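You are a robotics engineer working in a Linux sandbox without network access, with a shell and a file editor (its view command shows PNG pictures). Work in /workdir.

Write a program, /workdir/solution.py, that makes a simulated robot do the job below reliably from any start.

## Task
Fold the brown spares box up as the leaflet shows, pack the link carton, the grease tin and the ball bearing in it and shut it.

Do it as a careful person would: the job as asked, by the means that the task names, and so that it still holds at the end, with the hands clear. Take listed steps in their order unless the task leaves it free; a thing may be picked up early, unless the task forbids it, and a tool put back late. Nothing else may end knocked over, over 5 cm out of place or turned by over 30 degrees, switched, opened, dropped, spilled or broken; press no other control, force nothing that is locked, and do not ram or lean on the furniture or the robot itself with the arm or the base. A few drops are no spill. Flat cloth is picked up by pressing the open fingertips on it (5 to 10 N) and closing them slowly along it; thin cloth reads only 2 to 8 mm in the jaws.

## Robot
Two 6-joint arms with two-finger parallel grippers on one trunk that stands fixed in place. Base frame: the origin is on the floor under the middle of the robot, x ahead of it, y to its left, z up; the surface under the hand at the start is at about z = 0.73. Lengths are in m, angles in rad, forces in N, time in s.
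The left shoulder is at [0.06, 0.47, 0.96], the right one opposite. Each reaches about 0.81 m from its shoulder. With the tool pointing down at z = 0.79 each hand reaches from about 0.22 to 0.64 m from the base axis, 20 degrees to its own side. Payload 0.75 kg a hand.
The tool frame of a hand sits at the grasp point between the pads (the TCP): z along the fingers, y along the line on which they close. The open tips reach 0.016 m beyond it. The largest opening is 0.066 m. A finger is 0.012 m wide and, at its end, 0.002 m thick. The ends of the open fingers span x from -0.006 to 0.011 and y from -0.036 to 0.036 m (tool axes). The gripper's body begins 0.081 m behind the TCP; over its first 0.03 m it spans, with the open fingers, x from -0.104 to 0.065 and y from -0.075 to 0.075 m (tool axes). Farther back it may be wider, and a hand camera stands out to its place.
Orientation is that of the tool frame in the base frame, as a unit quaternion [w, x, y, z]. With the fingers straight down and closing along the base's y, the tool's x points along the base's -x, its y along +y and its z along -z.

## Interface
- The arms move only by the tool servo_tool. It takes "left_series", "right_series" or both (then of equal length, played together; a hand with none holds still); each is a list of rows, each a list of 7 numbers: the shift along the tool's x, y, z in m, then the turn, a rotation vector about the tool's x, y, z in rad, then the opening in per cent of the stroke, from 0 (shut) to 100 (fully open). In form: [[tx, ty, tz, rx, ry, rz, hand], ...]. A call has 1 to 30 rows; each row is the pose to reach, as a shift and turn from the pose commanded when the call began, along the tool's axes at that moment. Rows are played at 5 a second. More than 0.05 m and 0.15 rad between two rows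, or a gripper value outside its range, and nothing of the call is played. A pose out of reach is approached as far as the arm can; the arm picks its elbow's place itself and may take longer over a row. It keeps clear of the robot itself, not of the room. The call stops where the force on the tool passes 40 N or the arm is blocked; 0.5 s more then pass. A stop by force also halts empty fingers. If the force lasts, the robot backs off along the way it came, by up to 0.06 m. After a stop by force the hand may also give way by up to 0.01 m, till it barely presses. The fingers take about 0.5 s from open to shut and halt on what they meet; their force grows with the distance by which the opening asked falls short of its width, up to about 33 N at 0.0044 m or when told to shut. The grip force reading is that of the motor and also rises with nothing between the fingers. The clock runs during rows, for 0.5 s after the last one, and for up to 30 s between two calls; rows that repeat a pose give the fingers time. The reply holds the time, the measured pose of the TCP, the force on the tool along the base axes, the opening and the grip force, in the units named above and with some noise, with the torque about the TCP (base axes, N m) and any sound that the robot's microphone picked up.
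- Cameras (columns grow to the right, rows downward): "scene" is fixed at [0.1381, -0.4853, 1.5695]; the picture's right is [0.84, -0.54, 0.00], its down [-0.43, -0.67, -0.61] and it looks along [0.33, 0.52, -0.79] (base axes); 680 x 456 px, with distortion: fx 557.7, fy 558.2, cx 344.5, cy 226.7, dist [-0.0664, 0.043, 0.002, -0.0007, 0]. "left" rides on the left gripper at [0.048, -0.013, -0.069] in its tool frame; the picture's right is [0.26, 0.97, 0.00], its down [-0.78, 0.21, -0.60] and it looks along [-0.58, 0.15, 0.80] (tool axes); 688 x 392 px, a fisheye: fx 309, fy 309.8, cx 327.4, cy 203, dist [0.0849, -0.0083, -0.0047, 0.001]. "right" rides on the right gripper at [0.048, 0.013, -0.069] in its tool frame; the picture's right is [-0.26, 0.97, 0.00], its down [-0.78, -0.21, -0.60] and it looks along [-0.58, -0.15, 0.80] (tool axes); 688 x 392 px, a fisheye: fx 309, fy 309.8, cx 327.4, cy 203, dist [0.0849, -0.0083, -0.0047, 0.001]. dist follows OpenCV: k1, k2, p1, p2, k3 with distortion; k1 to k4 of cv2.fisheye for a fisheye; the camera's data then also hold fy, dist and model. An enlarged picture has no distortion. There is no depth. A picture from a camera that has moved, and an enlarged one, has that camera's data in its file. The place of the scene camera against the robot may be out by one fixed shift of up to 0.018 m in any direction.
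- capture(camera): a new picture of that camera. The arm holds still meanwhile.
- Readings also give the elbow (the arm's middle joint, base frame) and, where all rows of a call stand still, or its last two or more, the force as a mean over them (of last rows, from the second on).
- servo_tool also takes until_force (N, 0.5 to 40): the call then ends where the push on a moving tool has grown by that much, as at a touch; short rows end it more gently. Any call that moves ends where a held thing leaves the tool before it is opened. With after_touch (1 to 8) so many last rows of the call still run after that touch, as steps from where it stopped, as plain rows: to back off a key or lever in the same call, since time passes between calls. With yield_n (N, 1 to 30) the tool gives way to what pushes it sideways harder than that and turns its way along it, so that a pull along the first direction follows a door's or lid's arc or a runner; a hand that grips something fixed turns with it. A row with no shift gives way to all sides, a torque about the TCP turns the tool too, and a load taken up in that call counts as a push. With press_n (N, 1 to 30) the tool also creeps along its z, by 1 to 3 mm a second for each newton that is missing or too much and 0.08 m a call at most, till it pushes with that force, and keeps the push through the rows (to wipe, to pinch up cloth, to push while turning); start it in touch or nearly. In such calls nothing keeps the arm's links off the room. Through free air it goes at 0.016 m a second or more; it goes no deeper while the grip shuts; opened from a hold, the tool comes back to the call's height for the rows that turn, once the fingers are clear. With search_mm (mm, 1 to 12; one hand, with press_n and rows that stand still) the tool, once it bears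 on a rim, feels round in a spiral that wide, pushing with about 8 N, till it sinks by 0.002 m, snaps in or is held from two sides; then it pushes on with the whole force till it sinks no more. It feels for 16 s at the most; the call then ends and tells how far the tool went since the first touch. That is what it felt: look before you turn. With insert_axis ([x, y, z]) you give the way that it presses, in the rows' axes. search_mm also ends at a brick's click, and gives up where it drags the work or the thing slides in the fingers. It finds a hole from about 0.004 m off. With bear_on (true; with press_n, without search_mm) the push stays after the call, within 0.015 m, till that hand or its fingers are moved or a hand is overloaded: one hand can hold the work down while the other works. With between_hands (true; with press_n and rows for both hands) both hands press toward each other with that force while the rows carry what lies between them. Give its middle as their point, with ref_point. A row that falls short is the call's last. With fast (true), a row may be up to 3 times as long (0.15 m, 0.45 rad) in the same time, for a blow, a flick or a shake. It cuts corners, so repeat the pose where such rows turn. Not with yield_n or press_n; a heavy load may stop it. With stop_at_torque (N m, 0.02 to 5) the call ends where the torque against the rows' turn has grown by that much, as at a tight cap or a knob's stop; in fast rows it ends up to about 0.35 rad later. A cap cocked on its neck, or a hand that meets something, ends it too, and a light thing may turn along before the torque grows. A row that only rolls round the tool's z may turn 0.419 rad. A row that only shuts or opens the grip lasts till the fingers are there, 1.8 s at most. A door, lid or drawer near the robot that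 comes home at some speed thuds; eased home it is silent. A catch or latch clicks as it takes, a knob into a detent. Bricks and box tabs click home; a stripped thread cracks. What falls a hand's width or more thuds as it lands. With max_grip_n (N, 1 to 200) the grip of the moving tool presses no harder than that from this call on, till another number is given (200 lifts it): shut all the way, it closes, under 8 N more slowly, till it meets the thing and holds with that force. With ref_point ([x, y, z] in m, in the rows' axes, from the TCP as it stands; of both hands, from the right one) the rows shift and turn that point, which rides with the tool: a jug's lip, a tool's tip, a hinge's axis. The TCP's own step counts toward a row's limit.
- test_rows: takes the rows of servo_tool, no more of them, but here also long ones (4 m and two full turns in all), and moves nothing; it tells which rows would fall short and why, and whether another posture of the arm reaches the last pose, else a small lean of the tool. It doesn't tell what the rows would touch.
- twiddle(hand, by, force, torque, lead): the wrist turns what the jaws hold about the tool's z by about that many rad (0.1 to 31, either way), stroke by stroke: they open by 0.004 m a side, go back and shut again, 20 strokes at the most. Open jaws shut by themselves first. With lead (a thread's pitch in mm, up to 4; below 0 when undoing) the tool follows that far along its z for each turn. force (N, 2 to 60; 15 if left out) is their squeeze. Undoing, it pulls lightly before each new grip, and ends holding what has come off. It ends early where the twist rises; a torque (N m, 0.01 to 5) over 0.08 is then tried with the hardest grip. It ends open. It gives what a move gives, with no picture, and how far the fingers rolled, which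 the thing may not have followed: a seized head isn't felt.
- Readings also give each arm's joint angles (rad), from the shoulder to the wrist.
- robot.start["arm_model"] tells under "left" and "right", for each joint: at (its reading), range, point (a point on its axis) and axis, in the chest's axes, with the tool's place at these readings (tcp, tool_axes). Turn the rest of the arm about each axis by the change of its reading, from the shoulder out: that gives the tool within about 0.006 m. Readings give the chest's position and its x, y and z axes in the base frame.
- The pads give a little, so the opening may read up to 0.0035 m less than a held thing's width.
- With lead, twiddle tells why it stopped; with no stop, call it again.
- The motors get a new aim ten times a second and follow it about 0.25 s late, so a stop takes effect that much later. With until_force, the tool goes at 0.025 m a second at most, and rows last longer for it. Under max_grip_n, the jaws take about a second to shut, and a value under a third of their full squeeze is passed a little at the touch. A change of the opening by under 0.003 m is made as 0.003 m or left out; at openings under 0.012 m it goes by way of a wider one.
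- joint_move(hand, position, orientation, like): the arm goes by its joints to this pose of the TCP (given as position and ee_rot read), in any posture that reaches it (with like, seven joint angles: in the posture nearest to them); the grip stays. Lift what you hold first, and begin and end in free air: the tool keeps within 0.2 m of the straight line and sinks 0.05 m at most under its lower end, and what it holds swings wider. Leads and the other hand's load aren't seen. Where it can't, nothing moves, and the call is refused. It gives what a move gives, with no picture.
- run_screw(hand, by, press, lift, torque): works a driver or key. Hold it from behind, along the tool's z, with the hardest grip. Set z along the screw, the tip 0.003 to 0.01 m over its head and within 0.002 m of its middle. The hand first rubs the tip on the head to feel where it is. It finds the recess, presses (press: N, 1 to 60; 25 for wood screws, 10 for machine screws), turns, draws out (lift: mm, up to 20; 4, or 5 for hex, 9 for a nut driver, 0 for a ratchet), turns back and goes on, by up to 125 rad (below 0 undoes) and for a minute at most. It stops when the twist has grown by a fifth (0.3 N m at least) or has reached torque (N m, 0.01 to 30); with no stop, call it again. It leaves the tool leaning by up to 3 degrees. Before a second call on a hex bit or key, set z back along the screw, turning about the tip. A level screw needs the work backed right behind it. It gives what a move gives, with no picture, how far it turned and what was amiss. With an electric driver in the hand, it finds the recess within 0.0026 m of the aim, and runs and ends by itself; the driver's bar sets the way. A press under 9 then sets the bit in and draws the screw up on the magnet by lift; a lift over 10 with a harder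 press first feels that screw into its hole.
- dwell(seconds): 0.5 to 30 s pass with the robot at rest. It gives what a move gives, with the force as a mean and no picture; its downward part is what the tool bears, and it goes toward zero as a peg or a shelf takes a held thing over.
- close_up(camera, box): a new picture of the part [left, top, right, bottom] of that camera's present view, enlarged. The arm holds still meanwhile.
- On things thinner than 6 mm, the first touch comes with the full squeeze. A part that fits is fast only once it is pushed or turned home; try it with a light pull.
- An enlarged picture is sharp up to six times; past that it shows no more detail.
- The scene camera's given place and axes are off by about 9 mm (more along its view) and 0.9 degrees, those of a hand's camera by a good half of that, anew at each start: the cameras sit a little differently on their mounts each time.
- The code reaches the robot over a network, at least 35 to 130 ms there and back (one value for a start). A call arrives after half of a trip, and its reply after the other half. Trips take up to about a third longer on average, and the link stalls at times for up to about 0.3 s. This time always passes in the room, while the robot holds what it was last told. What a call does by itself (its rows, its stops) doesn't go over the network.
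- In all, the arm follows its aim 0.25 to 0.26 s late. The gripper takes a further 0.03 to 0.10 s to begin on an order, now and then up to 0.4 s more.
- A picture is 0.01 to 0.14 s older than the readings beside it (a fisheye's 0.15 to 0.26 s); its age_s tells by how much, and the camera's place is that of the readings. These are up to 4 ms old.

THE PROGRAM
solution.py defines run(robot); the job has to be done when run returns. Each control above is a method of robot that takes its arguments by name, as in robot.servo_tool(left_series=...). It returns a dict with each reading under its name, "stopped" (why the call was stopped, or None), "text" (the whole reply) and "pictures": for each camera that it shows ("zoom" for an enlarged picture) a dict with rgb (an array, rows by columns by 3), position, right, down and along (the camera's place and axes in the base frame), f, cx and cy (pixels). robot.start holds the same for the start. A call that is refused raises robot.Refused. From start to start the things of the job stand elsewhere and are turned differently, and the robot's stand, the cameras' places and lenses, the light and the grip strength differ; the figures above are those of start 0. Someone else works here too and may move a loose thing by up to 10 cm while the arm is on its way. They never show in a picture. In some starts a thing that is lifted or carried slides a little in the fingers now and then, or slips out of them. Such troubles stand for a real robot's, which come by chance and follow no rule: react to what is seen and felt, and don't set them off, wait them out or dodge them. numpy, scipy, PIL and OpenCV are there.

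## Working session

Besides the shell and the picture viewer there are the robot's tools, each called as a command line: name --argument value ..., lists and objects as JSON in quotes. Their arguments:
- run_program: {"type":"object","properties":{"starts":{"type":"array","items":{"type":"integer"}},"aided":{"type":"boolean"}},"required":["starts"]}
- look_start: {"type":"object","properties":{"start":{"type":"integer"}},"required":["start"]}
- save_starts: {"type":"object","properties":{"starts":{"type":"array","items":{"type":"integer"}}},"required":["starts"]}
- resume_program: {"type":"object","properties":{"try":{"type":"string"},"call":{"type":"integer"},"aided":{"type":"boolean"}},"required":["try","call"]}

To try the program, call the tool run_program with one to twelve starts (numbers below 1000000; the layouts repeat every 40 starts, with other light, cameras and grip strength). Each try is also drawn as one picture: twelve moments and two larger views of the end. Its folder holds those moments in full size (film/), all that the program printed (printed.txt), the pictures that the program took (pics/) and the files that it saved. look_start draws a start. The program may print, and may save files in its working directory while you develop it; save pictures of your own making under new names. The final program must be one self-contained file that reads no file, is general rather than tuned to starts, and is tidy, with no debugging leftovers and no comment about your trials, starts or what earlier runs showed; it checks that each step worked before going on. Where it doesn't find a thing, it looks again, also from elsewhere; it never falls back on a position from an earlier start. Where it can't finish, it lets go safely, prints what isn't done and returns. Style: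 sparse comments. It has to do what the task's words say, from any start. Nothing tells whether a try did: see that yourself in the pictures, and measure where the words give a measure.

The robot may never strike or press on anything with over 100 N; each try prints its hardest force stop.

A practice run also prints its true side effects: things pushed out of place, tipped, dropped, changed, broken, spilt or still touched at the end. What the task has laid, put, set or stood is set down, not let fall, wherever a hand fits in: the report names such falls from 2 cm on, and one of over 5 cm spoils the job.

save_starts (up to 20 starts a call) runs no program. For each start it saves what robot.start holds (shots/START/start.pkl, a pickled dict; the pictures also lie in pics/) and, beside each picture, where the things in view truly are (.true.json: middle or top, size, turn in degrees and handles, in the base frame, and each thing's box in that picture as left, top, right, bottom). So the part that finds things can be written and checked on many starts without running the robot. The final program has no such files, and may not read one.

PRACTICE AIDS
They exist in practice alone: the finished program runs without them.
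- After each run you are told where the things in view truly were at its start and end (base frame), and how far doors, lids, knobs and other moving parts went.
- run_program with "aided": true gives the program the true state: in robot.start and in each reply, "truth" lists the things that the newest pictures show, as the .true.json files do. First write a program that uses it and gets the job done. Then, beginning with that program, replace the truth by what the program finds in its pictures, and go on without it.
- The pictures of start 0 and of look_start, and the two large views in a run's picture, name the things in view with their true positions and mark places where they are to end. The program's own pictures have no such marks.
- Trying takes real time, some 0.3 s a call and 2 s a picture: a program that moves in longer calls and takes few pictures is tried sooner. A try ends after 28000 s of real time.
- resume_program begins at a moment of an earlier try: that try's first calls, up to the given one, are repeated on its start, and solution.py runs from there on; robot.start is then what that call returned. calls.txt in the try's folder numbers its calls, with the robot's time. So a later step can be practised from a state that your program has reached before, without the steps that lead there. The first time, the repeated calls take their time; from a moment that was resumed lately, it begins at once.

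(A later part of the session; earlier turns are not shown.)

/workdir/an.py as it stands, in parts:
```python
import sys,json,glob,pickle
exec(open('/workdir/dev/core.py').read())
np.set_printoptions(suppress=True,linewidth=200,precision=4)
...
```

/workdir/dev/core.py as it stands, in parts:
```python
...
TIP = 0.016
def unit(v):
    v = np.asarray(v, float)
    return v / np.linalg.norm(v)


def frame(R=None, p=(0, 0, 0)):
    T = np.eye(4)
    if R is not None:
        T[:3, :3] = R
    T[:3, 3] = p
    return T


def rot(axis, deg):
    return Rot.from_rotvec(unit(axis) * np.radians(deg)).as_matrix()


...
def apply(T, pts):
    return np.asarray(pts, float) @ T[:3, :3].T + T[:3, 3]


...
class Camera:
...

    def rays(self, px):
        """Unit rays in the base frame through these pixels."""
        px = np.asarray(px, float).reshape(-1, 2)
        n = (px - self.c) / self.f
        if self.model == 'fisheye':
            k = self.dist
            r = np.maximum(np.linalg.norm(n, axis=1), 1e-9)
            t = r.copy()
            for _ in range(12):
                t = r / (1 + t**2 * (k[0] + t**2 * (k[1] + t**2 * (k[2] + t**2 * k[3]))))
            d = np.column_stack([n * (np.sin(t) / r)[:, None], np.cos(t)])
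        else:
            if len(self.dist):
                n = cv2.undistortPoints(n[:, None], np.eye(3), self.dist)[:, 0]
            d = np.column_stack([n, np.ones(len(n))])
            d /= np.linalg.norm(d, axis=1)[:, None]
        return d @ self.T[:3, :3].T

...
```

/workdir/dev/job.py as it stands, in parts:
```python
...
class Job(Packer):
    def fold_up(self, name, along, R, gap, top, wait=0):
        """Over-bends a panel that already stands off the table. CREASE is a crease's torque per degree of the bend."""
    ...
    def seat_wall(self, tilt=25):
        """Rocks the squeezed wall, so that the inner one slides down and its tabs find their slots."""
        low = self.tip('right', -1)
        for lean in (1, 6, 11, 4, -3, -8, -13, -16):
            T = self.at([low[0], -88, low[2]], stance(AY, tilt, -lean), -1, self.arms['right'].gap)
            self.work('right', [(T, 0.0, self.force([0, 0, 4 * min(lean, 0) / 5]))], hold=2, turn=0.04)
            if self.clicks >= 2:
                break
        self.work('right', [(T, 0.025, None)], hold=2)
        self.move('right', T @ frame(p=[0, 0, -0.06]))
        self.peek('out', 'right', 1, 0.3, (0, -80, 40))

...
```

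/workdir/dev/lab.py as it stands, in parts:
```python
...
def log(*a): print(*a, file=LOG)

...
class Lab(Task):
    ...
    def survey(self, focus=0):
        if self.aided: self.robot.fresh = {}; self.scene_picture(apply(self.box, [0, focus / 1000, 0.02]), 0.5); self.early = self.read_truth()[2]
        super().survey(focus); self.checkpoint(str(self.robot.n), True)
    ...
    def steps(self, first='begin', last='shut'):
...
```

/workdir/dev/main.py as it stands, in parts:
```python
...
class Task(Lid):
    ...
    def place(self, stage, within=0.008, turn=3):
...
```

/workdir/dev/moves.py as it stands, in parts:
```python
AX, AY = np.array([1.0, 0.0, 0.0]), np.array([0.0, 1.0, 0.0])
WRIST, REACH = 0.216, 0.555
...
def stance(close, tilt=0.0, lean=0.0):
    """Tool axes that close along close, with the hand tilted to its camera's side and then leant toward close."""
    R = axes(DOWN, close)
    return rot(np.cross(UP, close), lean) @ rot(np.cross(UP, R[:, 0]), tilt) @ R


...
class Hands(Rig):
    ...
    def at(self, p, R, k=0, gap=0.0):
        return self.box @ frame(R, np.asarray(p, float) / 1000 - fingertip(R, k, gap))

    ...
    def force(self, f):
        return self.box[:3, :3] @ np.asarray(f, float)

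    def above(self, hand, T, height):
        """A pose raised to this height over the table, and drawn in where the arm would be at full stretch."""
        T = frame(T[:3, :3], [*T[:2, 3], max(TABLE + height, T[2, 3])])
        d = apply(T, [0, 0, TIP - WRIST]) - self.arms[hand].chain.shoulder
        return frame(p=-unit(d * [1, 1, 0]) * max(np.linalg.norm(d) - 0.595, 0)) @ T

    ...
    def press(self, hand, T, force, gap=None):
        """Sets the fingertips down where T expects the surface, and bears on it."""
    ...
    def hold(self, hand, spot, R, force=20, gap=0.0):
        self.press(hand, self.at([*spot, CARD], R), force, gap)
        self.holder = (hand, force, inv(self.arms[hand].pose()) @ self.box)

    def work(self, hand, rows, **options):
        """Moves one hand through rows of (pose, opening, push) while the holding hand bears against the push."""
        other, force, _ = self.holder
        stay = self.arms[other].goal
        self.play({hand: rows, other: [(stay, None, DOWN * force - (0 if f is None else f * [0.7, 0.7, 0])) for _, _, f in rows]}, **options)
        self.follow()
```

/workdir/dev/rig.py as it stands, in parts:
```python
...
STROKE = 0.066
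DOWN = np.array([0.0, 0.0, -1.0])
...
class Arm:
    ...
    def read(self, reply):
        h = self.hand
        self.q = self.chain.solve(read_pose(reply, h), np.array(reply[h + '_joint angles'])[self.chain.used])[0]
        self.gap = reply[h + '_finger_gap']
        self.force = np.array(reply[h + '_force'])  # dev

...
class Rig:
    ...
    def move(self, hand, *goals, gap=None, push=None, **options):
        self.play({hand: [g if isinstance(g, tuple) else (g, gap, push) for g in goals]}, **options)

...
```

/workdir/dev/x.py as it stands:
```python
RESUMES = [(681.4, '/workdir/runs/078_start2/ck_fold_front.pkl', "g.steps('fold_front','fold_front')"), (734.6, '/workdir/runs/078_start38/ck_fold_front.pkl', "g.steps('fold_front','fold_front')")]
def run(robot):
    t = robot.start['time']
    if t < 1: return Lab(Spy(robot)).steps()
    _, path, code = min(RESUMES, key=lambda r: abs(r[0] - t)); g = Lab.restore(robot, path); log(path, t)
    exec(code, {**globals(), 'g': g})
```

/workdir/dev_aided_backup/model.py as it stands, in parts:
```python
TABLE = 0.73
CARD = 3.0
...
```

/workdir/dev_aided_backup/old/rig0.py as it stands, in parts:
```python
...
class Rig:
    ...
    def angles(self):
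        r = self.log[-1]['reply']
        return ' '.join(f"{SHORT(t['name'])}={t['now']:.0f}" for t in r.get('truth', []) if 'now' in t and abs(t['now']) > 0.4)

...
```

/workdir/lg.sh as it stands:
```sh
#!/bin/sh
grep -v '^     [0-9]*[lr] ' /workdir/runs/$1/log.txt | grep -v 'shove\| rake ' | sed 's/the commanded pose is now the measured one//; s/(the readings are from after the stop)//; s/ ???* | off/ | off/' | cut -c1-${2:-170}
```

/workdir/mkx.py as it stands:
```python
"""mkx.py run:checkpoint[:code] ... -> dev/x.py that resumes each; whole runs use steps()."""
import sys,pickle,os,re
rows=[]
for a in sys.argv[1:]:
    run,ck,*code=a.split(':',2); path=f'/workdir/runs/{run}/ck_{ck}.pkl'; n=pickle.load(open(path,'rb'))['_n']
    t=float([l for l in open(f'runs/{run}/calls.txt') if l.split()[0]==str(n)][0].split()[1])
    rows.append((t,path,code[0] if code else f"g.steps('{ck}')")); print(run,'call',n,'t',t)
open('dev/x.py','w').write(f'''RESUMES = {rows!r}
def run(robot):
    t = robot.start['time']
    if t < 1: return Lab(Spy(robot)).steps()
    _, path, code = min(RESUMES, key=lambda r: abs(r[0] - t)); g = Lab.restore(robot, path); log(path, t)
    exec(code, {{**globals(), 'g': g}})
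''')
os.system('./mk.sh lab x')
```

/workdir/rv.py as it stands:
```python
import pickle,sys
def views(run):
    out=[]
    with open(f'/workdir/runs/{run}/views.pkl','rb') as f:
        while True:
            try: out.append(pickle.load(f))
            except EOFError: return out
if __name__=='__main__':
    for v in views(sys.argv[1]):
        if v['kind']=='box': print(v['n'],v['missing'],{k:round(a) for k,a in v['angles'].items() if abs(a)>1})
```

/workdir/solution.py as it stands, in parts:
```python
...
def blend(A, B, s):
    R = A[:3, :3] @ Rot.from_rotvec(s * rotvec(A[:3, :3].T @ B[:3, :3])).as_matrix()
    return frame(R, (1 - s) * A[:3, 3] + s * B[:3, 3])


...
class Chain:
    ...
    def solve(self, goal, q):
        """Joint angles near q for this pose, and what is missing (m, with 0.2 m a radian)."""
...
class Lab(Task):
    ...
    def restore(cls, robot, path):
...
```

```bash
cd /workdir; ls runs | tail -3; ./lg.sh 085_start2 150 | grep -v '  fit 0.[89]'
```

```text
083_start33
084_start33
085_start2
[42 74s] edges [ 0.352 -0.264] views [('r', 155, 5.9)]
[85 136s]   look (0.469 0.181 1) |  | off 0 0 -0.2
[85 136s] === checkpoint raise_panels
[85 136s] slide the box to its place #0
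[98 162s]   look (0.439 0.189 3) |  | off 10 0 1.4
[98 162s] prise up the bend #0
[116 204s]   look (0.440 0.189 3) | inner=11 | off 0 2 0.3
[116 204s] prise up the side- #0
[134 244s]   look (0.443 0.188 3) | side-=26 | off 3 -1 0.1
[134 244s] prise up the side+ #0
[134 244s] slide the box to its place #0
[155 290s]   look (0.435 0.186 1) |  | off 6 -0 1.8
[172 330s]   look (0.432 0.187 2) | side+=23 | off -4 2 0.3
[172 330s] === checkpoint fold_sides
[172 330s] fold a side up #0
[172 330s] slide the box to its place #0
[185 356s]   look (0.429 0.136 2) |  | off 1 2 -0.2
[195 385s]   peek top tip [-45.2  21.4  17.2] F [-6.9 -0.9  9.3] gap 66 | bear-=-70 fear-=-70 side-=158 | off -0 1 -0.3
[204 403s]   look (0.429 0.136 2) | bear-=-38 fear-=-38 side-=93 | off 0 2 -0.4
[204 403s] fold a side up #0
[213 431s]   peek top tip [47.4 19.3 17.3] F [11.4 -1.7  7.8] gap 66 | bear+=-71 fear+=-71 side+=158 | off 0 1 0.5
[222 450s]   look (0.428 0.137 2) | bear+=-37 fear+=-37 side+=92 | off 0 2 0.6
[222 450s] === checkpoint fold_ears
[222 450s] fold the back ears in #0
[230 471s]   peek top tip [-46.4  59.9  20.3] F [-1.5  1.6  0.9] gap 0 | bear-=128 side-=80 | off -2 0 1.2
[235 482s]   peek top tip [50.4 57.2 23. ] F [-2.5  2.3  1.4] gap 0 | bear+=140 bear-=66 side+=85 | off -2 0 1.5
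[245 500s]   look (0.426 0.136 4) | bear+=72 | off -1 0 1.4
[245 500s] fold the front ears in #0
[245 500s] slide the box to its place #0
[268 546s]   look (0.437 0.081 2) |  | off 5 1 1.8
[275 567s]   peek top tip [-58.8 -54.8  25.9] F [-1.3 -3.8  1.4] gap 0 | fear-=139 side-=71 | off 1 -1 -1.2
[280 578s]   peek top tip [ 55.1 -57.   23.5] F [-4.3 -4.8  1.5] gap 0 | fear+=138 fear-=72 side-=75 | off 1 -1 -1.3
[290 596s]   look (0.437 0.080 0) WRONG bend:7/12 | fear+=72 | off 2 -1 -0.9
[290 596s] set the sides upright #0
[309 651s]   look (0.438 0.081 0) WRONG bend:8/12 | side+=92 side-=92 | off 0 2 0.3
[309 651s] === checkpoint fold_front
[309 651s] crease the inner wall #0
[318 673s]   peek top tip [ -35.7 -111.6   34.8] F [ -6.7 -15.5  13.5] gap 27 | fear+=67 inner=26 top=104 | off -1 1 0.6
[327 690s]   look (0.439 0.082 1) | inner=14 top=53 | off -1 1 0.8
[327 690s] raise the front wall #0
[336 712s]   peek lift tip [-10.1 -95.   81.3] F [-2.5 -9.  -3.2] gap 2 | fear+=85 fear-=86 front=74 inner=3 side+=78 side-=80 top=22 | off 1 -2 -0.0
[347 732s]   look (0.440 0.081 1) | fear+=71 fear-=72 front=35 inner=10 top=40 | off 1 -2 -0.0
[347 732s] roll the inner wall in #0
[357 753s]   peek (87, 163) tip [-26.7 -48.   69.6] F [-4.7 -9.7  4.1] gap 56 | fear+=103 fear-=103 front=92 inner=14 side+=80 top=50 | off -0 -2 -0.1
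[361 759s]   peek (89, 215) tip [-24.5 -48.   47.6] F [-11.2 -19.6  23. ] gap 40 | fear+=100 fear-=100 inner=71 side+=83 side-=83 top=33 | off -0 -2 0
[365 763s]   peek (90, 270) tip [-22.2 -70.6  20.9] F [ 0.4 -2.8  5.9] gap 17 | fear+=91 fear-=91 front=90 inner=82 side+=89 side-=89 top=82 | off 0 -
  TEXT 370 heard: click, click
[373 774s]   peek out tip [-47.2 -67.2  75.1] F [ 2.7  5.6 -1.3] gap 24 | inner=99 top=80 | off -0 -1 0.0
[399 813s]   look (0.437 0.078 -2) WRONG bend:120/179 | inner=86 top=94 | off -4 -5 -2.3
[399 813s] === checkpoint crease_ears
[399 813s] crease the back ears #0
[407 847s]   peek pinched tip [-78.4  42.8  19.1] F [ 2.6 -0.6  1. ] gap 8 | bear-=172 | off -1 0 0.1
[412 857s]   peek pinched tip [78.8 41.9 18.5] F [-1.2  1.9  1.3] gap 8 | bear+=172 bear-=92 | off -0 0 0.0
[422 879s]     fit 0.79
[422 879s]   look (0.438 0.078 -1) | bear+=92 | off -0 0 -0.0
[422 879s] === checkpoint pack
[430 895s]     fit 0.77
[430 895s]   look (0.438 0.078 -1) |  | off -2 -0 -0.1
[430 895s] slide the box to its place #0
[443 922s]   look (0.431 -0.044 -1) |  | off 1 5 0.3
[445 926s] packing: astray [] outside ['grease tin', 'ball bearing', 'link carton'] 188 165 263
[464 960s]     fit 0.73
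[464 960s]   look (0.431 -0.045 -1) |  | off -2 -1 -0.1
[470 971s]     found after 6 calls
[470 971s] packing: astray [] outside ['ball bearing', 'link carton'] 6 164 262
[491 1010s]     fit 0.73
[491 1010s]   look (0.431 -0.045 -1) |  | off -1 0 0.1
[493 1015s] packing: astray [] outside ['link carton'] 4 3 261
[512 1051s]     fit 0.75
[512 1051s]   look (0.431 -0.045 -1) |  | off -2 1 0.1
[514 1057s] packing: astray [] outside [] 4 3 4
[514 1057s] === checkpoint raise_lid_panels
[514 1057s] slide the box to its place #0
[528 1086s]   look (0.432 -0.074 -1) |  | off -0 1 0.2
[528 1086s] prise up the wing- #0
[546 1126s]     fit 0.78
[546 1126s]   look (0.431 -0.073 -1) | wing-=27 | off -1 0 -0.1
[546 1126s] prise up the wing+ #0
[562 1166s]   look (0.431 -0.074 -1) | wing+=27 | off -0 0 -0.0
[562 1166s] prise up the flap #0
[580 1204s]   look (0.431 -0.073 -1) | flap=27 | off -1 1 0.2
[580 1204s] === checkpoint fold_lid_panels
[580 1204s] fold a wing up #0
[580 1204s] slide the box to its place #0
[596 1235s]   look (0.437 -0.128 1) |  | off 1 4 0.5
[605 1261s]   peek top tip [ 40.3 254.5   8.5] F [-0.6  2.8 20.9] gap 65 | wing+=172 | off -1 1 0.0
[614 1281s]   look (0.436 -0.128 1) | wing+=102 | off -1 1 0.1
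[614 1281s] fold a wing up #0
[617 1291s] TROUBLE Trouble('the right hand cannot reach [0.46  0.038 0.748]')
[625 1307s]     fit 0.71
[625 1307s]   look (0.436 -0.128 1) |  | off -2 1 -0.0
[625 1307s] fold a wing up #1
[634 1334s]   peek top tip [-45.6 262.4   7.6] F [-6.6  6.4 22. ] gap 66 | wing-=172 | off -2 1 -0.3
[643 1353s]   look (0.437 -0.128 1) WRONG flap:32/27 | wing-=102 | off -2 2 -0.3
[643 1353s] fold the flap up #0
[653 1374s]   peek top tip [  0.7 285.7  26.8] F [-0.4  5.   2.3] gap 40 | flap=124 | off -2 2 -0.1
[662 1393s]     fit 0.78
[662 1393s]   look (0.437 -0.129 1) | flap=65 | off -2 1 -0.2
[662 1393s] === checkpoint shut
[662 1393s] shut the lid #0
[672 1418s]   peek lifted tip [ -1.5 204.9 195.1] F [-4.   6.3 -1.8] gap 2 | flap=47 inner=88 lid=13 | off -0 -11 0.1
[677 1426s]   look (0.436 -0.131 -0) | flap=65 | off 1 1 -0.3
[680 1437s]   peek 122 tip [ -5.6  36.7 141.7] F [-3.1  4.9  1. ] gap 40 | back=91 lid=29 | off 0 0 -0.5
[685 1448s]     fit 0.76
[685 1448s]   look (0.442 -0.138 -1) WRONG back:96/91 lid:57/63 | lid=63 top=91 | off 1 -0 -0.2
[688 1454s]   peek engaged tip [  1.  -58.8 103.7] F [3.8 3.  0. ] gap 43 | lid=66 | off -2 -0 -0.3
[691 1458s]   peek behind tip [ 0.5 92.1 35.6] F [-2.7  4.   1.8] gap 50 |  | off -2 -0 -0.2
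[693 1460s]   peek short 0.5 tip [  0.7 -69.1  82. ] F [ 1.2 -2.2  1.2] gap 30 | flap=109 lid=71 | off -2 -1 -0.2
[695 1462s]   peek tuck tip [  0.1 -73.2  56.5] F [ 0.8 -1.6  2. ] gap 34 | flap=106 lid=80 | off -2 -1 -0.2
[697 1466s]   peek shut tip [ -1.5 -47.6  50.5] F [-3.5 -2.4  1.1] gap 38 | flap=89 lid=91 | off -3 -3 -0.3
[706 1485s]     fit 0.71
[706 1485s]   look (0.442 -0.144 -2) POSE [ 3.2 -3.3] -0.1 | back=88 flap=87 lid=93 | off -3 -2 -0.3
[706 1485s] === checkpoint end
```

View /workdir/runs/085_start2/film.png

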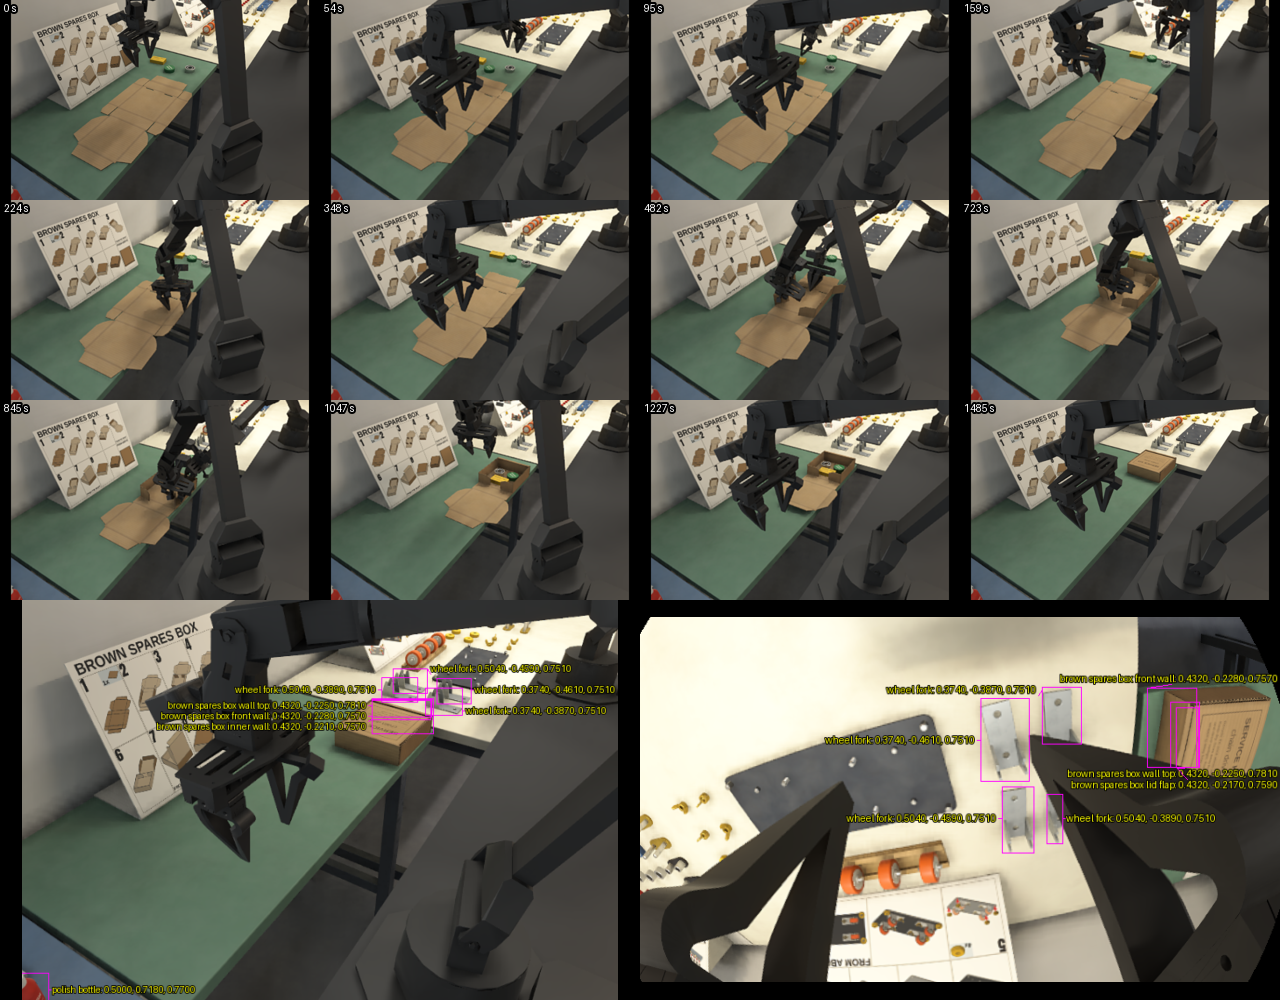

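```bash
cd /workdir; python3 - <<'E'
p='dev/core.py'; s=open(p).read()
s=s[:s.index("\n    def rays(self, px):")]
open(p,'w').write(s)
p='dev/moves.py'; s=open(p).read()
s=s.replace('''    def above(self, hand, T, height):
        """A pose raised to this height over the table, and drawn in where the arm would be at full stretch."""
        T = frame(T[:3, :3], [*T[:2, 3], max(TABLE + height, T[2, 3])])
        d = apply(T, [0, 0, TIP - WRIST]) - self.arms[hand].chain.shoulder
''','''    def to_wrist(self, hand, T):
        return apply(T, [0, 0, TIP - WRIST]) - self.arms[hand].chain.shoulder

    def reaches(self, hand, T):
        return np.linalg.norm(self.to_wrist(hand, T)) < 0.59

    def above(self, hand, T, height):
        """A pose raised to this height over the table, and drawn in where the arm would be at full stretch."""
        T = frame(T[:3, :3], [*T[:2, 3], max(TABLE + height, T[2, 3])])
        d = self.to_wrist(hand, T)
''')
s=s.replace('''        self.press(hand, self.at([*spot, CARD], R), force, gap)
''','''        poses = [self.at([*spot, CARD], R @ rot(AY, tilt)) for tilt in sorted(range(-6, 7), key=abs)]
        self.press(hand, next((T for T in poses if self.reaches(hand, T)), poses[0]), force, gap)
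''')
open(p,'w').write(s)
p='dev/job.py'; s=open(p).read()
s=s.replace('''            self.work('right', [(T, 0.0, self.force([0, 0, 4 * min(lean, 0) / 5]))], hold=2, turn=0.04)
            if self.clicks >= 2:
                break
        self.work('right', [(T, 0.025, None)], hold=2)
        self.move('right', T @ frame(p=[0, 0, -0.06]))
''','''            if self.clicks < 2 and self.reaches('right', T):
                self.work('right', [(T, 0.0, self.force([0, 0, 4 * min(lean, 0) / 5]))], hold=2, turn=0.04)
        self.work('right', [(self.arms['right'].goal, 0.025, None)], hold=2)
        self.move('right', self.arms['right'].goal @ frame(p=[0, 0, -0.06]))
''')
open(p,'w').write(s)
E
cat > /tmp/e1.py <<'E'
g.peeks=False
g.place('wings',0.014)
for end,s,wait,top in (('+',1,0,166),('-',-1,0,158)):
    g.hold('right', (-25 * s, 173), stance(AX, -22), 20, 0.03)
    g.hoped = {'wing' + end: 98}
    g.fold_up('wing' + end, 254, stance(AX, 20 if s > 0 else 10, 7 * s), STROKE, top, wait)
    g.survey(160)
E
python3 mkx.py "085_start2:fold_lid_panels:$(cat /tmp/e1.py)"; grep -n "self.clicks = 0" dev/*.py
```

```text
built
085_start2 call 580 t 1204.5
dev/job.py:126:        self.clicks = 0
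dev/main.py:129:        self.clicks = 0
```

resume_program --try "085_start2" --call 580 --aided true

```text
start 2: the program crashed; ended at 1283 s after 36 calls; force stops 0; side effects: none; picture: runs/086_start2/film.png
truly, at the start (base frame, m): brown spares box middle [0.466, 0.181, 0.731], turned 1.0 degrees; link carton middle [0.613, -0.127, 0.739], turned -173.0 degrees; brown spares box inside top [0.466, 0.183, 0.733], turned 1.0 degrees; grease tin middle [0.521, -0.08, 0.739], turned -31.0 degrees; ball bearing middle [0.438, -0.13, 0.739], turned 100.0 degrees; brown spares box back wall middle [0.465, 0.293, 0.731], turned to -0.0 degrees (shut 90.0, open 0.0); brown spares box left back ear middle [0.358, 0.291, 0.731], turned to 0.0 degrees (shut 90.0, open 0.0); brown spares box left side middle [0.359, 0.18, 0.731], turned to -0.0 degrees (shut 90.0, open 0.0); brown spares box right back ear middle [0.571, 0.294, 0.731], turned to 0.0 degrees (shut 90.0, open 0.0); brown spares box right side middle [0.573, 0.182, 0.731], turned to -0.0 degrees (shut 90.0, open 0.0); brown spares box lid middle [0.463, 0.399, 0.731], turned to 0.0 degrees (shut 90.0, open 0.0); brown spares box front wall middle [0.468, 0.069, 0.731], turned to -0.0 degrees (shut 90.0, open 0.0); brown spares box left lid wing middle [0.367, 0.401, 0.731], turned to 0.0 degrees (shut 90.0, open 0.0); brown spares box left front ear middle [0.361, 0.067, 0.731], turned to -0.0 degrees (shut 90.0, open 0.0); brown spares box wall top middle [0.468, 0.041, 0.731], turned to -0.0 degrees (shut 90.0, open 0.0); brown spares box right lid wing middle [0.56, 0.404, 0.731], turned to 0.0 degrees (shut 90.0, open 0.0)
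truly, at the end (base frame, m): brown spares box middle [0.428, -0.127, 0.731], turned -1.0 degrees; link carton middle [0.432, -0.089, 0.742], turned 179.0 degrees; brown spares box inside top [0.428, -0.125, 0.733], turned -1.0 degrees; grease tin middle [0.398, -0.148, 0.742], turned -31.0 degrees; ball bearing middle [0.465, -0.149, 0.742], turned 126.0 degrees; brown spares box back wall middle [0.429, -0.015, 0.731], turned to -0.0 degrees (shut 90.0, open 0.0); brown spares box lid middle [0.43, 0.092, 0.731], turned to 0.0 degrees (shut 90.0, open 0.0); brown spares box right lid wing middle [0.506, 0.094, 0.751], turned to 93.5 degrees (shut 90.0, open 0.0); brown spares box right back ear middle [0.482, -0.045, 0.757], turned to 91.9 degrees (shut 90.0, open 0.0); brown spares box left back ear middle [0.375, -0.044, 0.757], turned to 92.2 degrees (shut 90.0, open 0.0); brown spares box left lid wing middle [0.336, 0.096, 0.74], turned to 26.6 degrees (shut 90.0, open 0.0); brown spares box lid flap middle [0.431, 0.191, 0.741], turned to 26.6 degrees (shut 90.0, open 0.0); brown spares box right side middle [0.509, -0.128, 0.757], turned to 89.8 degrees (shut 90.0, open 0.0); brown spares box left side middle [0.346, -0.126, 0.757], turned to 89.7 degrees (shut 90.0, open 0.0); brown spares box inner wall middle [0.427, -0.206, 0.757], turned to 86.8 degrees (shut 90.0, open 0.0); brown spares box wall top middle [0.427, -0.21, 0.781], turned to 92.4 degrees (shut 90.0, open 0.0)
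truly, parts that move: brown spares box back wall turns from 90 (shut) to 0 (open) degrees: -0 at the start, -0.2 to 0.1 on the way, -0 at the end; brown spares box left back ear turns from 90 (shut) to 0 (open) degrees: 0 at the start, -70.2 to 172 on the way, 92.2 at the end; brown spares box left side turns from 90 (shut) to 0 (open) degrees: -0 at the start, -0 to 158.3 on the way, 89.7 at the end; brown spares box right back ear turns from 90 (shut) to 0 (open) degrees: 0 at the start, -70.7 to 172 on the way, 91.9 at the end; brown spares box right side turns from 90 (shut) to 0 (open) degrees: -0 at the start, -0 to 158.5 on the way, 89.8 at the end; brown spares box lid turns from 90 (shut) to 0 (open) degrees: 0 at the start, 0 to 0.1 on the way, 0 at the end; brown spares box front wall turns from 90 (shut) to 0 (open) degrees: -0 at the start, -0.1 to 92.3 on the way, 89.4 at the end; brown spares box left lid wing turns from 90 (shut) to 0 (open) degrees: 0 at the start, 0 to 60 on the way, 26.6 at the end
Traceback (most recent call last):
  File "solution.py", line 1987, in run
    exec(code, {**globals(), 'g': g})
    ~~~~^^^^^^^^^^^^^^^^^^^^^^^^^^^^^
  File "<string>", line 4, in <module>
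  File "solution.py", line 1182, in hold
    self.press(hand, next((T for T in poses if self.reaches(hand, T)), poses[0]), force, gap)
    ~~~~~~~~~~^^^^^^^^^^^^^^^^^^^^^^^^^^^^^^^^^^^^^^^^^^^^^^^^^^^^^^^^^^^^^^^^^^^^^^^^^^^^^^^
  File "solution.py", line 1044, in press
    self.move(hand, C, push=DOWN * force, hold=1)
    ~~~~~~~~~^^^^^^^^^^^^^^^^^^^^^^^^^^^^^^^^^^^^
  File "solution.py", line 814, in move
    self.play({hand: [g if isinstance(g, tuple) else (g, gap, push) for g in goals]}, **options)
    ~~~~~~~~~^^^^^^^^^^^^^^^^^^^^^^^^^^^^^^^^^^^^^^^^^^^^^^^^^^^^^^^^^^^^^^^^^^^^^^^^^^^^^^^^^^^
  File "solution.py", line 1958, in play
    try: super().play(paths, **kw)
         ~~~~~~~~~~~~^^^^^^^^^^^^^
  File "solution.py", line 791, in play
    sizes = np.max([[o['size'] for o in self.arms[h].orders(r)] for h, r in rows.items()], 0)
                                        ~~~~~~~~~~~~~~~~~~~^^^
  File "solution.py", line 731, in orders
    raise Trouble(f'the {self.hand} hand cannot reach {T[:3, 3].round(3)}')
<run_path>.Trouble: the right hand cannot reach [0.462 0.038 0.751]
```

```bash
cd /workdir; ./lg.sh $(ls runs | tail -1)
```

```text
/workdir/runs/085_start2/ck_fold_lid_panels.pkl 1204.5
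[580 1204s] slide the box to its place #0
[595 1232s]     fit 0.90
[595 1232s]   look (0.433 -0.126 -1) |  | off -2 4 -0.4
[611 1272s]     fit 0.73
[611 1272s]   look (0.434 -0.127 -0) | wing+=94 | off -1 1 0.1
```

```bash
cd /workdir; ls runs/086_start2/*.pkl | grep ck_; cat > /tmp/t.py <<'E'
import sys,os; os.chdir('/tmp'); exec(open('/workdir/solution.py').read())
class R: start={}; Refused=Exception
import glob
g=Lab.restore(R, sorted(glob.glob('/workdir/runs/086_start2/ck_6*.pkl'))[-1]); arm=g.arms['right']
for tilt in (-18,-22,-25,-28):
    T=g.at([25,173,3],stance(AX,tilt)); q=arm.q+arm.offset
    for A in (g.above('right',arm.goal,0.11),):
        pass
    P=[blend(arm.goal,g.above('right',T,.11),s) for s in np.linspace(0,1,30)]+[blend(g.above('right',T,.11),T,s) for s in np.linspace(0,1,8)]
    for A in P: q,m=arm.chain.solve(A,q)
    print(tilt,round(np.linalg.norm(g.to_wrist('right',T)),4),q.round(2),round(m,4))
print(arm.chain.range)
E
python3 /tmp/t.py
```

```text
runs/086_start2/ck_595.pkl
runs/086_start2/ck_611.pkl
-18 0.5994 [0.84 1.19 0.52 0.23 1.14 2.35] 0.0426
-22 0.5891 [0.82 1.19 0.67 0.3  1.02 2.28] 0.0002
-25 0.5817 [0.81 1.15 0.76 0.37 0.94 2.22] 0.0002
-28 0.5747 [0.8  1.12 0.84 0.44 0.87 2.14] 0.0002
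[[-3.05433  3.05433]
 [-1.81514  1.22173]
 [ 0.03491  3.10669]
 [-3.05433  3.05433]
 [-1.8326   2.19911]
 [-3.05433  3.05433]]
```

```bash
cd /workdir; python3 - <<'E'
p='dev/moves.py'; s=open(p).read()
old=s[s.index("    def to_wrist(self"):s.index("    def above(self")]
s=s.replace(old,'''    def reaches(self, hand, T):
        """Whether the arm gets to a pose with a little to spare."""
        arm = self.arms[hand]
        beyond = frame(p=0.005 * (DOWN + unit(T[:3, 3] - arm.chain.shoulder))) @ T
        return arm.chain.solve(beyond, arm.q + arm.offset)[1] < 0.001

''').replace("        d = self.to_wrist(hand, T)\n","        d = apply(T, [0, 0, TIP - WRIST]) - self.arms[hand].chain.shoulder\n")
s=s.replace("for tilt in sorted(range(-6, 7), key=abs)]","for tilt in (0, 2, -2, 4, -4, 6, -6)]")
open(p,'w').write(s)
E
cat > /tmp/e1.py <<'E'
g.peeks=False
g.place('wings',0.014)
for end,s,wait,top in (('+',1,1.5,166),('-',-1,0,166)):
    g.hold('right', (-25 * s, 173), stance(AX, -22), 20, 0.03)
    g.hoped = {'wing' + end: 98}
    g.fold_up('wing' + end, 254, stance(AX, 20 if s > 0 else 10, 7 * s), STROKE, top, wait)
    g.survey(160)
g.hold('right', (0, 170), stance(AX, -23), 20, 0.045)
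g.hoped = dict(flap=66)
g.fold_up('flap', 0, stance(AY, 0, 20), 0.04, 120); g.survey(160)
g.peeks=True; g.steps('shut')
E
python3 mkx.py "085_start2:fold_lid_panels:$(cat /tmp/e1.py)"; sed -i 's/    exec(code, {{\*\*globals(), .g.: g}})/    try: exec(code, {{**globals(), "g": g}})\n    except Exception as e: print(repr(e))/' mkx.py; tail -5 mkx.py; python3 mkx.py "085_start2:fold_lid_panels:$(cat /tmp/e1.py)"
```

```text
built
085_start2 call 580 t 1204.5
    _, path, code = min(RESUMES, key=lambda r: abs(r[0] - t)); g = Lab.restore(robot, path); log(path, t)
    try: exec(code, {{**globals(), "g": g}})
    except Exception as e: print(repr(e))
''')
os.system('./mk.sh lab x')
built
085_start2 call 580 t 1204.5
```

resume_program --try "085_start2" --call 580 --aided true

```text
start 2: the program ran to its end; ended at 1443 s after 109 calls; force stops 0; side effects: none; picture: runs/087_start2/film.png
truly, at the start (base frame, m): brown spares box middle [0.466, 0.181, 0.731], turned 1.0 degrees; link carton middle [0.613, -0.127, 0.739], turned -173.0 degrees; brown spares box inside top [0.466, 0.183, 0.733], turned 1.0 degrees; grease tin middle [0.521, -0.08, 0.739], turned -31.0 degrees; ball bearing middle [0.438, -0.13, 0.739], turned 100.0 degrees; brown spares box back wall middle [0.465, 0.293, 0.731], turned to -0.0 degrees (shut 90.0, open 0.0); brown spares box left back ear middle [0.358, 0.291, 0.731], turned to 0.0 degrees (shut 90.0, open 0.0); brown spares box left side middle [0.359, 0.18, 0.731], turned to -0.0 degrees (shut 90.0, open 0.0); brown spares box right back ear middle [0.571, 0.294, 0.731], turned to 0.0 degrees (shut 90.0, open 0.0); brown spares box right side middle [0.573, 0.182, 0.731], turned to -0.0 degrees (shut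 90.0, open 0.0); brown spares box lid middle [0.463, 0.399, 0.731], turned to 0.0 degrees (shut 90.0, open 0.0); brown spares box front wall middle [0.468, 0.069, 0.731], turned to -0.0 degrees (shut 90.0, open 0.0); brown spares box left lid wing middle [0.367, 0.401, 0.731], turned to 0.0 degrees (shut 90.0, open 0.0); brown spares box left front ear middle [0.361, 0.067, 0.731], turned to -0.0 degrees (shut 90.0, open 0.0); brown spares box wall top middle [0.468, 0.041, 0.731], turned to -0.0 degrees (shut 90.0, open 0.0); brown spares box right lid wing middle [0.56, 0.404, 0.731], turned to 0.0 degrees (shut 90.0, open 0.0)
truly, at the end (base frame, m): brown spares box middle [0.442, -0.181, 0.731], turned 1.0 degrees; link carton middle [0.445, -0.141, 0.742], turned -178.0 degrees; brown spares box inside top [0.442, -0.179, 0.733], turned 1.0 degrees; grease tin middle [0.413, -0.202, 0.742], turned -29.0 degrees; ball bearing middle [0.481, -0.199, 0.742], turned 128.0 degrees; wheel fork middle [0.374, -0.461, 0.751], turned -87.0 degrees; wheel fork middle [0.374, -0.387, 0.751], turned -92.0 degrees; wheel fork middle [0.504, -0.459, 0.751], turned -93.0 degrees; brown spares box wall top middle [0.444, -0.265, 0.781], turned to 91.3 degrees (shut 90.0, open 0.0); polish bottle middle [0.5, 0.718, 0.77], turned -90.0 degrees; wheel fork middle [0.504, -0.389, 0.751], turned -88.0 degrees; brown spares box front wall middle [0.444, -0.268, 0.757], turned to 89.4 degrees (shut 90.0, open 0.0); brown spares box inner wall middle [0.443, -0.261, 0.757], turned to 87.9 degrees (shut 90.0, open 0.0); brown spares box left side middle [0.36, -0.183, 0.757], turned to 89.3 degrees (shut 90.0, open 0.0)
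truly, parts that move: brown spares box back wall turns from 90 (shut) to 0 (open) degrees: -0 at the start, -0 to 90.6 on the way, 44.8 at the end; brown spares box left back ear turns from 90 (shut) to 0 (open) degrees: 0 at the start, 0 to 93 on the way, 92.5 at the end; brown spares box left side turns from 90 (shut) to 0 (open) degrees: -0 at the start, -0 to 89.7 on the way, 89.3 at the end; brown spares box right back ear turns from 90 (shut) to 0 (open) degrees: 0 at the start, 0 to 92.4 on the way, 92.1 at the end; brown spares box right side turns from 90 (shut) to 0 (open) degrees: -0 at the start, -0 to 89.8 on the way, 89.7 at the end; brown spares box lid turns from 90 (shut) to 0 (open) degrees: 0 at the start, -1 to 41.3 on the way, 20.5 at the end; brown spares box front wall turns from 90 (shut) to 0 (open) degrees: -0 at the start, -0 to 89.9 on the way, 89.4 at the end; brown spares box left lid wing turns from 90 (shut) to 0 (open) degrees: 0 at the start, 0 to 172 on the way, 75.9 at the end
done 689 1443
```

```bash
cd /workdir; ./lg.sh $(ls runs | tail -1)
```

```text
/workdir/runs/085_start2/ck_fold_lid_panels.pkl 1204.5
[580 1204s] slide the box to its place #0
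[595 1232s]     fit 0.89
[595 1232s]   look (0.434 -0.128 -0) |  | off -1 3 -0.1
[612 1274s]     fit 0.93
[612 1274s]   look (0.435 -0.128 -0) | wing+=98 | off -1 1 -0.0
[630 1315s]     fit 0.83
[630 1315s]   look (0.435 -0.128 -0) WRONG flap:31/27 | wing-=92 | off -1 1 0.2
[646 1352s]     fit 0.80
[646 1352s]   look (0.435 -0.128 -0) | flap=66 | off -2 1 -0.2
[646 1352s] === checkpoint shut
[646 1352s] shut the lid #0
[655 1375s]   peek lifted tip [ -0.2 205.7 195.1] F [-3.8  6.2 -2.6] gap 2 | flap=47 inner=88 lid=12 | off -3 -10 -0.3
[660 1383s]     fit 0.93
[660 1383s]   look (0.432 -0.129 -0) | flap=66 | off -2 1 0.4
[663 1394s]   peek 122 tip [  2.4  34.7 145.9] F [-4.8  9.8  3.1] gap 40 | back=91 lid=28 wing-=90 | off 2 1 -0.8
[668 1405s]     fit 0.71
[668 1405s]   look (0.444 -0.156 1) WRONG back:78/91 lid:56/41 | lid=41 top=91 wing-=75 | off 9 -25 1.3
[671 1411s]   peek engaged tip [  8.1 -64.9 116.3] F [-0.2 -3.9  7.2] gap 44 | flap=119 | off -2 -0 -0.2
[674 1415s]   peek behind tip [ 3.  94.3 37.4] F [-3.9  6.1  2.4] gap 50 | back=62 lid=23 | off 2 -21 0.4
[676 1418s]   peek short -10.9 tip [ -2.9 -61.3  80.2] F [0.  0.9 1.2] gap 30 | back=66 | off 2 -24 0.3
[678 1420s]   peek tuck tip [ -3.6 -67.7  57.1] F [1.1 0.7 1.8] gap 32 |  | off 2 -24 0.3
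[680 1423s]   peek shut tip [ -1.9 -49.   50. ] F [-2.4 -2.5  0.5] gap 38 | back=62 | off 2 -24 0.3
[689 1443s]     fit 0.56
[689 1443s]   look (0.448 -0.173 1) WRONG back:67/53 lid:104/20 | back=53 flap=67 lid=20 | off 2 -20 0.3
[689 1443s] === checkpoint end
```

```bash
cd /workdir
cat > /tmp/e1.py <<'E'
g.peeks=False
g.place('wings',0.014)
for end,s,wait,top in (('+',1,0.5,166),('-',-1,0.8,166)):
    g.hold('right', (-25 * s, 173), stance(AX, -22), 20, 0.03)
    g.hoped = {'wing' + end: 98}
    g.fold_up('wing' + end, 254, stance(AX, 20 if s > 0 else 10, 7 * s), STROKE, top, wait)
    g.survey(160); log('WINGS',[(round(g.angles[n],1),g.true_angles[n]) for n in ('wing-','wing+')])
g.hold('right', (0, 170), stance(AX, -23), 20, 0.045)
g.hoped = dict(flap=66)
g.fold_up('flap', 0, stance(AY, 0, 20), 0.04, 120); g.survey(160); log('WINGS',[(round(g.angles[n],1),g.true_angles[n]) for n in ('wing-','wing+')])
g.peeks=True; g.steps('shut')
E
python3 mkx.py "085_start2:fold_lid_panels:$(cat /tmp/e1.py)"; cat vt.py vd.py | head -60
```

```text
built
085_start2 call 580 t 1204.5
"""offline test of fit_box: vt.py run[,run] [indices]"""
from vd import *
import time, multiprocessing as mp
cv2.setNumThreads(1)
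def red(A): return {n:(A.get('top',0)+A.get('inner',0) if n=='bend' else A.get(n,0)) for n in RANGES}
def one(job):
    run,v=job; t=time.process_time()
    cams=[cam_of(run,v['cams'][h]) for h in HANDS if h in v['cams']]
    old,true=red(v['before'][1]),red(v['angles']); rng=np.random.default_rng(v['n'])
    guess={n:(true[n]+rng.normal()*6 if abs(true[n]-old[n])>8 else old[n]) for n in old}
    G=[old,guess] if guess!=old and not os.environ.get('NOG') else [old]
    names=list(RANGES)
    if old['bend']>170 or true['bend']>170: G=[old,guess]
    if old['bend']>170:
        names=[n for n in names if n[:4] not in ('side','fear','fron','bend') and not (n[:4]=='bear' and guess['back']>45)]
        for g in G: g.update({'side-':89,'side+':89,'fear-':90,'fear+':90,'front':89.5,'bend':179})
    B,A,q=fit_box(cams,v['before'][0],G,names)
    d=inv(v['box'])@B
    return run,v['n'],np.r_[d[:2,3]*1000,yaw_of(d)],{n:A[n]-true[n] for n in true},true,q,time.process_time()-t,B,A,v['missing']
if __name__=='__main__':
    runs=[os.path.basename(r) for a in sys.argv[1].split(',') for r in sorted(glob.glob(f'runs/{a}*')) if os.path.exists(r+'/views.pkl')]
    jobs=[(r,v) for r in runs for v in views(r) if v['kind']=='box' and (len(sys.argv)<3 or v['n'] in eval(sys.argv[2]))]
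    with mp.Pool(2) as p: R=p.map(one,jobs,1)
    pickle.dump(R,open('/tmp/vt.pkl','wb'))
    for run,n,d,e,true,q,t,B,A,miss in R:
        bad={k:(round(true[k]),round(x)) for k,x in e.items() if abs(x)>5+3*(k=='bend') and not (true['bend']>170 and k in ('bend','fear-','fear+','front'))}
        if bad or np.abs(d[:2]).max()>3 or abs(d[2])>1 or len(sys.argv)>2: print(run,n,d.round(1),f'q{q:.2f}',' '.join(f'{k}={a}{b:+d}' for k,(a,b) in bad.items()))
    D=np.array([r[2] for r in R]); print(len(R),'pose mean',D.mean(0).round(2),'sd',D.std(0).round(2),'t',np.mean([r[6] for r in R]).round(1),'q',np.percentile([r[5] for r in R],[0,5,50]).round(2))
    print({k:(round(float(np.median([r[3][k] for r in R])),1),round(float(np.percentile(np.abs([r[3][k] for r in R]),90)),1)) for k in RANGES})
"""vision data helpers"""
import sys,pickle,os,glob
_cwd=os.getcwd(); os.chdir('/tmp'); sys.path.insert(0,'/workdir')
import solution as S
from solution import *
os.chdir(_cwd)
from rv import views
from mont import montage
def cam_of(run,meta):
    p=pickle.load(open(f'/workdir/runs/{run}/{meta[0]}.pkl','rb')); p['rgb']=cv2.imread(f'/workdir/runs/{run}/{meta[0]}.png')[:,:,::-1].copy()
    c=Camera(p); c.T=meta[1]; c.hidden=finger_shadow(c,meta[2],meta[3]) if len(meta)>2 else np.zeros(c.rgb.shape[:2],bool)
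    return c
def wire(cam,box,angles,col=(0,0,255),z=2,im=None):
    if im is None: im=cv2.resize(cam.rgb[:,:,::-1],None,fx=z,fy=z,interpolation=cv2.INTER_CUBIC)
    F=panel_frames(angles)
    for n,p in PANELS.items():
        V=np.array(p[3],float); t=np.linspace(0,1,8)[:,None,None]
        Q=(V*(1-t)+np.roll(V,-1,0)*t).transpose(1,0,2).reshape(-1,2)
        uv=cam.project(apply(box@F[n],np.c_[Q,np.full(len(Q),1.5)]/1000))
        cv2.polylines(im,[(((uv+.5)*z-.5)*16).astype(np.int32)],True,col,1,cv2.LINE_AA,4)
    return im
```

resume_program --try "085_start2" --call 580 --aided true

```text
start 2: the program ran to its end; ended at 1443 s after 109 calls; force stops 0; side effects: none; picture: runs/088_start2/film.png
truly, at the start (base frame, m): brown spares box middle [0.466, 0.181, 0.731], turned 1.0 degrees; link carton middle [0.613, -0.127, 0.739], turned -173.0 degrees; brown spares box inside top [0.466, 0.183, 0.733], turned 1.0 degrees; grease tin middle [0.521, -0.08, 0.739], turned -31.0 degrees; ball bearing middle [0.438, -0.13, 0.739], turned 100.0 degrees; brown spares box back wall middle [0.465, 0.293, 0.731], turned to -0.0 degrees (shut 90.0, open 0.0); brown spares box left back ear middle [0.358, 0.291, 0.731], turned to 0.0 degrees (shut 90.0, open 0.0); brown spares box left side middle [0.359, 0.18, 0.731], turned to -0.0 degrees (shut 90.0, open 0.0); brown spares box right back ear middle [0.571, 0.294, 0.731], turned to 0.0 degrees (shut 90.0, open 0.0); brown spares box right side middle [0.573, 0.182, 0.731], turned to -0.0 degrees (shut 90.0, open 0.0); brown spares box lid middle [0.463, 0.399, 0.731], turned to 0.0 degrees (shut 90.0, open 0.0); brown spares box front wall middle [0.468, 0.069, 0.731], turned to -0.0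 degrees (shut 90.0, open 0.0); brown spares box left lid wing middle [0.367, 0.401, 0.731], turned to 0.0 degrees (shut 90.0, open 0.0); brown spares box left front ear middle [0.361, 0.067, 0.731], turned to -0.0 degrees (shut 90.0, open 0.0); brown spares box wall top middle [0.468, 0.041, 0.731], turned to -0.0 degrees (shut 90.0, open 0.0); brown spares box right lid wing middle [0.56, 0.404, 0.731], turned to 0.0 degrees (shut 90.0, open 0.0)
truly, at the end (base frame, m): brown spares box middle [0.43, -0.141, 0.731], turned -2.0 degrees; brown spares box inside top [0.431, -0.139, 0.733], turned -2.0 degrees; wheel fork middle [0.374, -0.461, 0.751], turned -87.0 degrees; wheel fork middle [0.374, -0.387, 0.751], turned -92.0 degrees; wheel fork middle [0.504, -0.459, 0.751], turned -93.0 degrees; polish bottle middle [0.5, 0.718, 0.77], turned -90.0 degrees; wheel fork middle [0.504, -0.389, 0.751], turned -88.0 degrees; brown spares box wall top middle [0.428, -0.224, 0.781], turned to 91.2 degrees (shut 90.0, open 0.0); brown spares box front wall middle [0.428, -0.228, 0.757], turned to 89.4 degrees (shut 90.0, open 0.0); brown spares box inner wall middle [0.428, -0.22, 0.757], turned to 88.0 degrees (shut 90.0, open 0.0); brown spares box lid flap middle [0.428, -0.216, 0.759], turned to 87.0 degrees (shut 90.0, open 0.0)
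truly, parts that move: brown spares box back wall turns from 90 (shut) to 0 (open) degrees: -0 at the start, -0 to 90.6 on the way, 87.7 at the end; brown spares box left back ear turns from 90 (shut) to 0 (open) degrees: 0 at the start, 0 to 92.3 on the way, 91.6 at the end; brown spares box left side turns from 90 (shut) to 0 (open) degrees: -0 at the start, -0 to 89.7 on the way, 89.7 at the end; brown spares box right back ear turns from 90 (shut) to 0 (open) degrees: 0 at the start, 0 to 92 on the way, 91.8 at the end; brown spares box right side turns from 90 (shut) to 0 (open) degrees: -0 at the start, -0 to 89.8 on the way, 89.7 at the end; brown spares box lid turns from 90 (shut) to 0 (open) degrees: 0 at the start, -1.1 to 92.8 on the way, 92.8 at the end; brown spares box front wall turns from 90 (shut) to 0 (open) degrees: -0 at the start, -0 to 89.7 on the way, 89.4 at the end; brown spares box left lid wing turns from 90 (shut) to 0 (open) degrees: 0 at the start, 0 to 172 on the way, 92.1 at the end
done 689 1443
```

```bash
cd /workdir; ./lg.sh $(ls runs | tail -1)
```

```text
/workdir/runs/085_start2/ck_fold_lid_panels.pkl 1204.5
[580 1204s] slide the box to its place #0
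[596 1233s]     fit 0.93
[596 1233s]   look (0.436 -0.129 1) |  | off 1 3 0.5
[613 1274s]     fit 0.88
[613 1274s]   look (0.436 -0.129 1) | wing+=96 | off -1 0 0.0
WINGS [(np.float64(25.6), 26.6), (np.float64(97.5), 96.3)]
[630 1315s]     fit 0.84
[630 1315s]   look (0.436 -0.130 1) | wing-=96 | off -2 1 -0.3
WINGS [(np.float64(96.2), 95.9), (np.float64(97.1), 96.3)]
[646 1353s]     fit 0.80
[646 1353s]   look (0.436 -0.129 1) | flap=65 | off -2 1 -0.3
WINGS [(np.float64(96.0), 95.9), (np.float64(97.5), 96.3)]
[646 1353s] === checkpoint shut
[646 1353s] shut the lid #0
[655 1375s]   peek lifted tip [ -1.1 205.7 194.9] F [-4.   6.4 -2.8] gap 2 | flap=47 inner=88 lid=13 | off -2 -11 -1.0
[660 1382s]     fit 0.92
[660 1382s]   look (0.435 -0.131 0) | flap=65 | off -1 -0 -0.2
[663 1393s]   peek 122 tip [  1.6  34.5 144.9] F [-5.8  9.9  3.2] gap 40 | back=91 lid=28 wing-=94 | off 1 1 -1.1
[668 1405s]     fit 0.72
[668 1405s]   look (0.436 -0.137 -1) WRONG back:96/91 lid:55/61 | lid=61 top=91 wing-=92 | off 1 -4 -1.3
[671 1411s]   peek engaged tip [  1.1 -57.7 107.1] F [2.6 1.6 0.5] gap 44 | lid=65 | off 0 0 0.1
[674 1415s]   peek behind tip [ 0.2 91.9 36.5] F [-2.7  4.4  0.7] gap 50 |  | off 0 0 0.1
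[676 1418s]   peek short -0.9 tip [  1.2 -68.3  83.1] F [-0.2 -2.6  2.8] gap 30 | flap=112 lid=71 | off 1 -1 0.1
[678 1420s]   peek tuck tip [  0.2 -73.9  57.2] F [ 0.9 -1.9  2.4] gap 33 | flap=106 lid=79 | off 0 -1 -0.1
[680 1423s]   peek shut tip [ -1.2 -48.3  51. ] F [-2.9 -1.6  1.5] gap 38 | flap=89 lid=91 | off -0 -3 -0.2
[689 1443s]     fit 0.66
[689 1443s]   look (0.438 -0.142 -2) POSE [ 3.1 -2.8] -0.3 | back=88 flap=87 | off -1 -2 -0.1
[689 1443s] === checkpoint end
```

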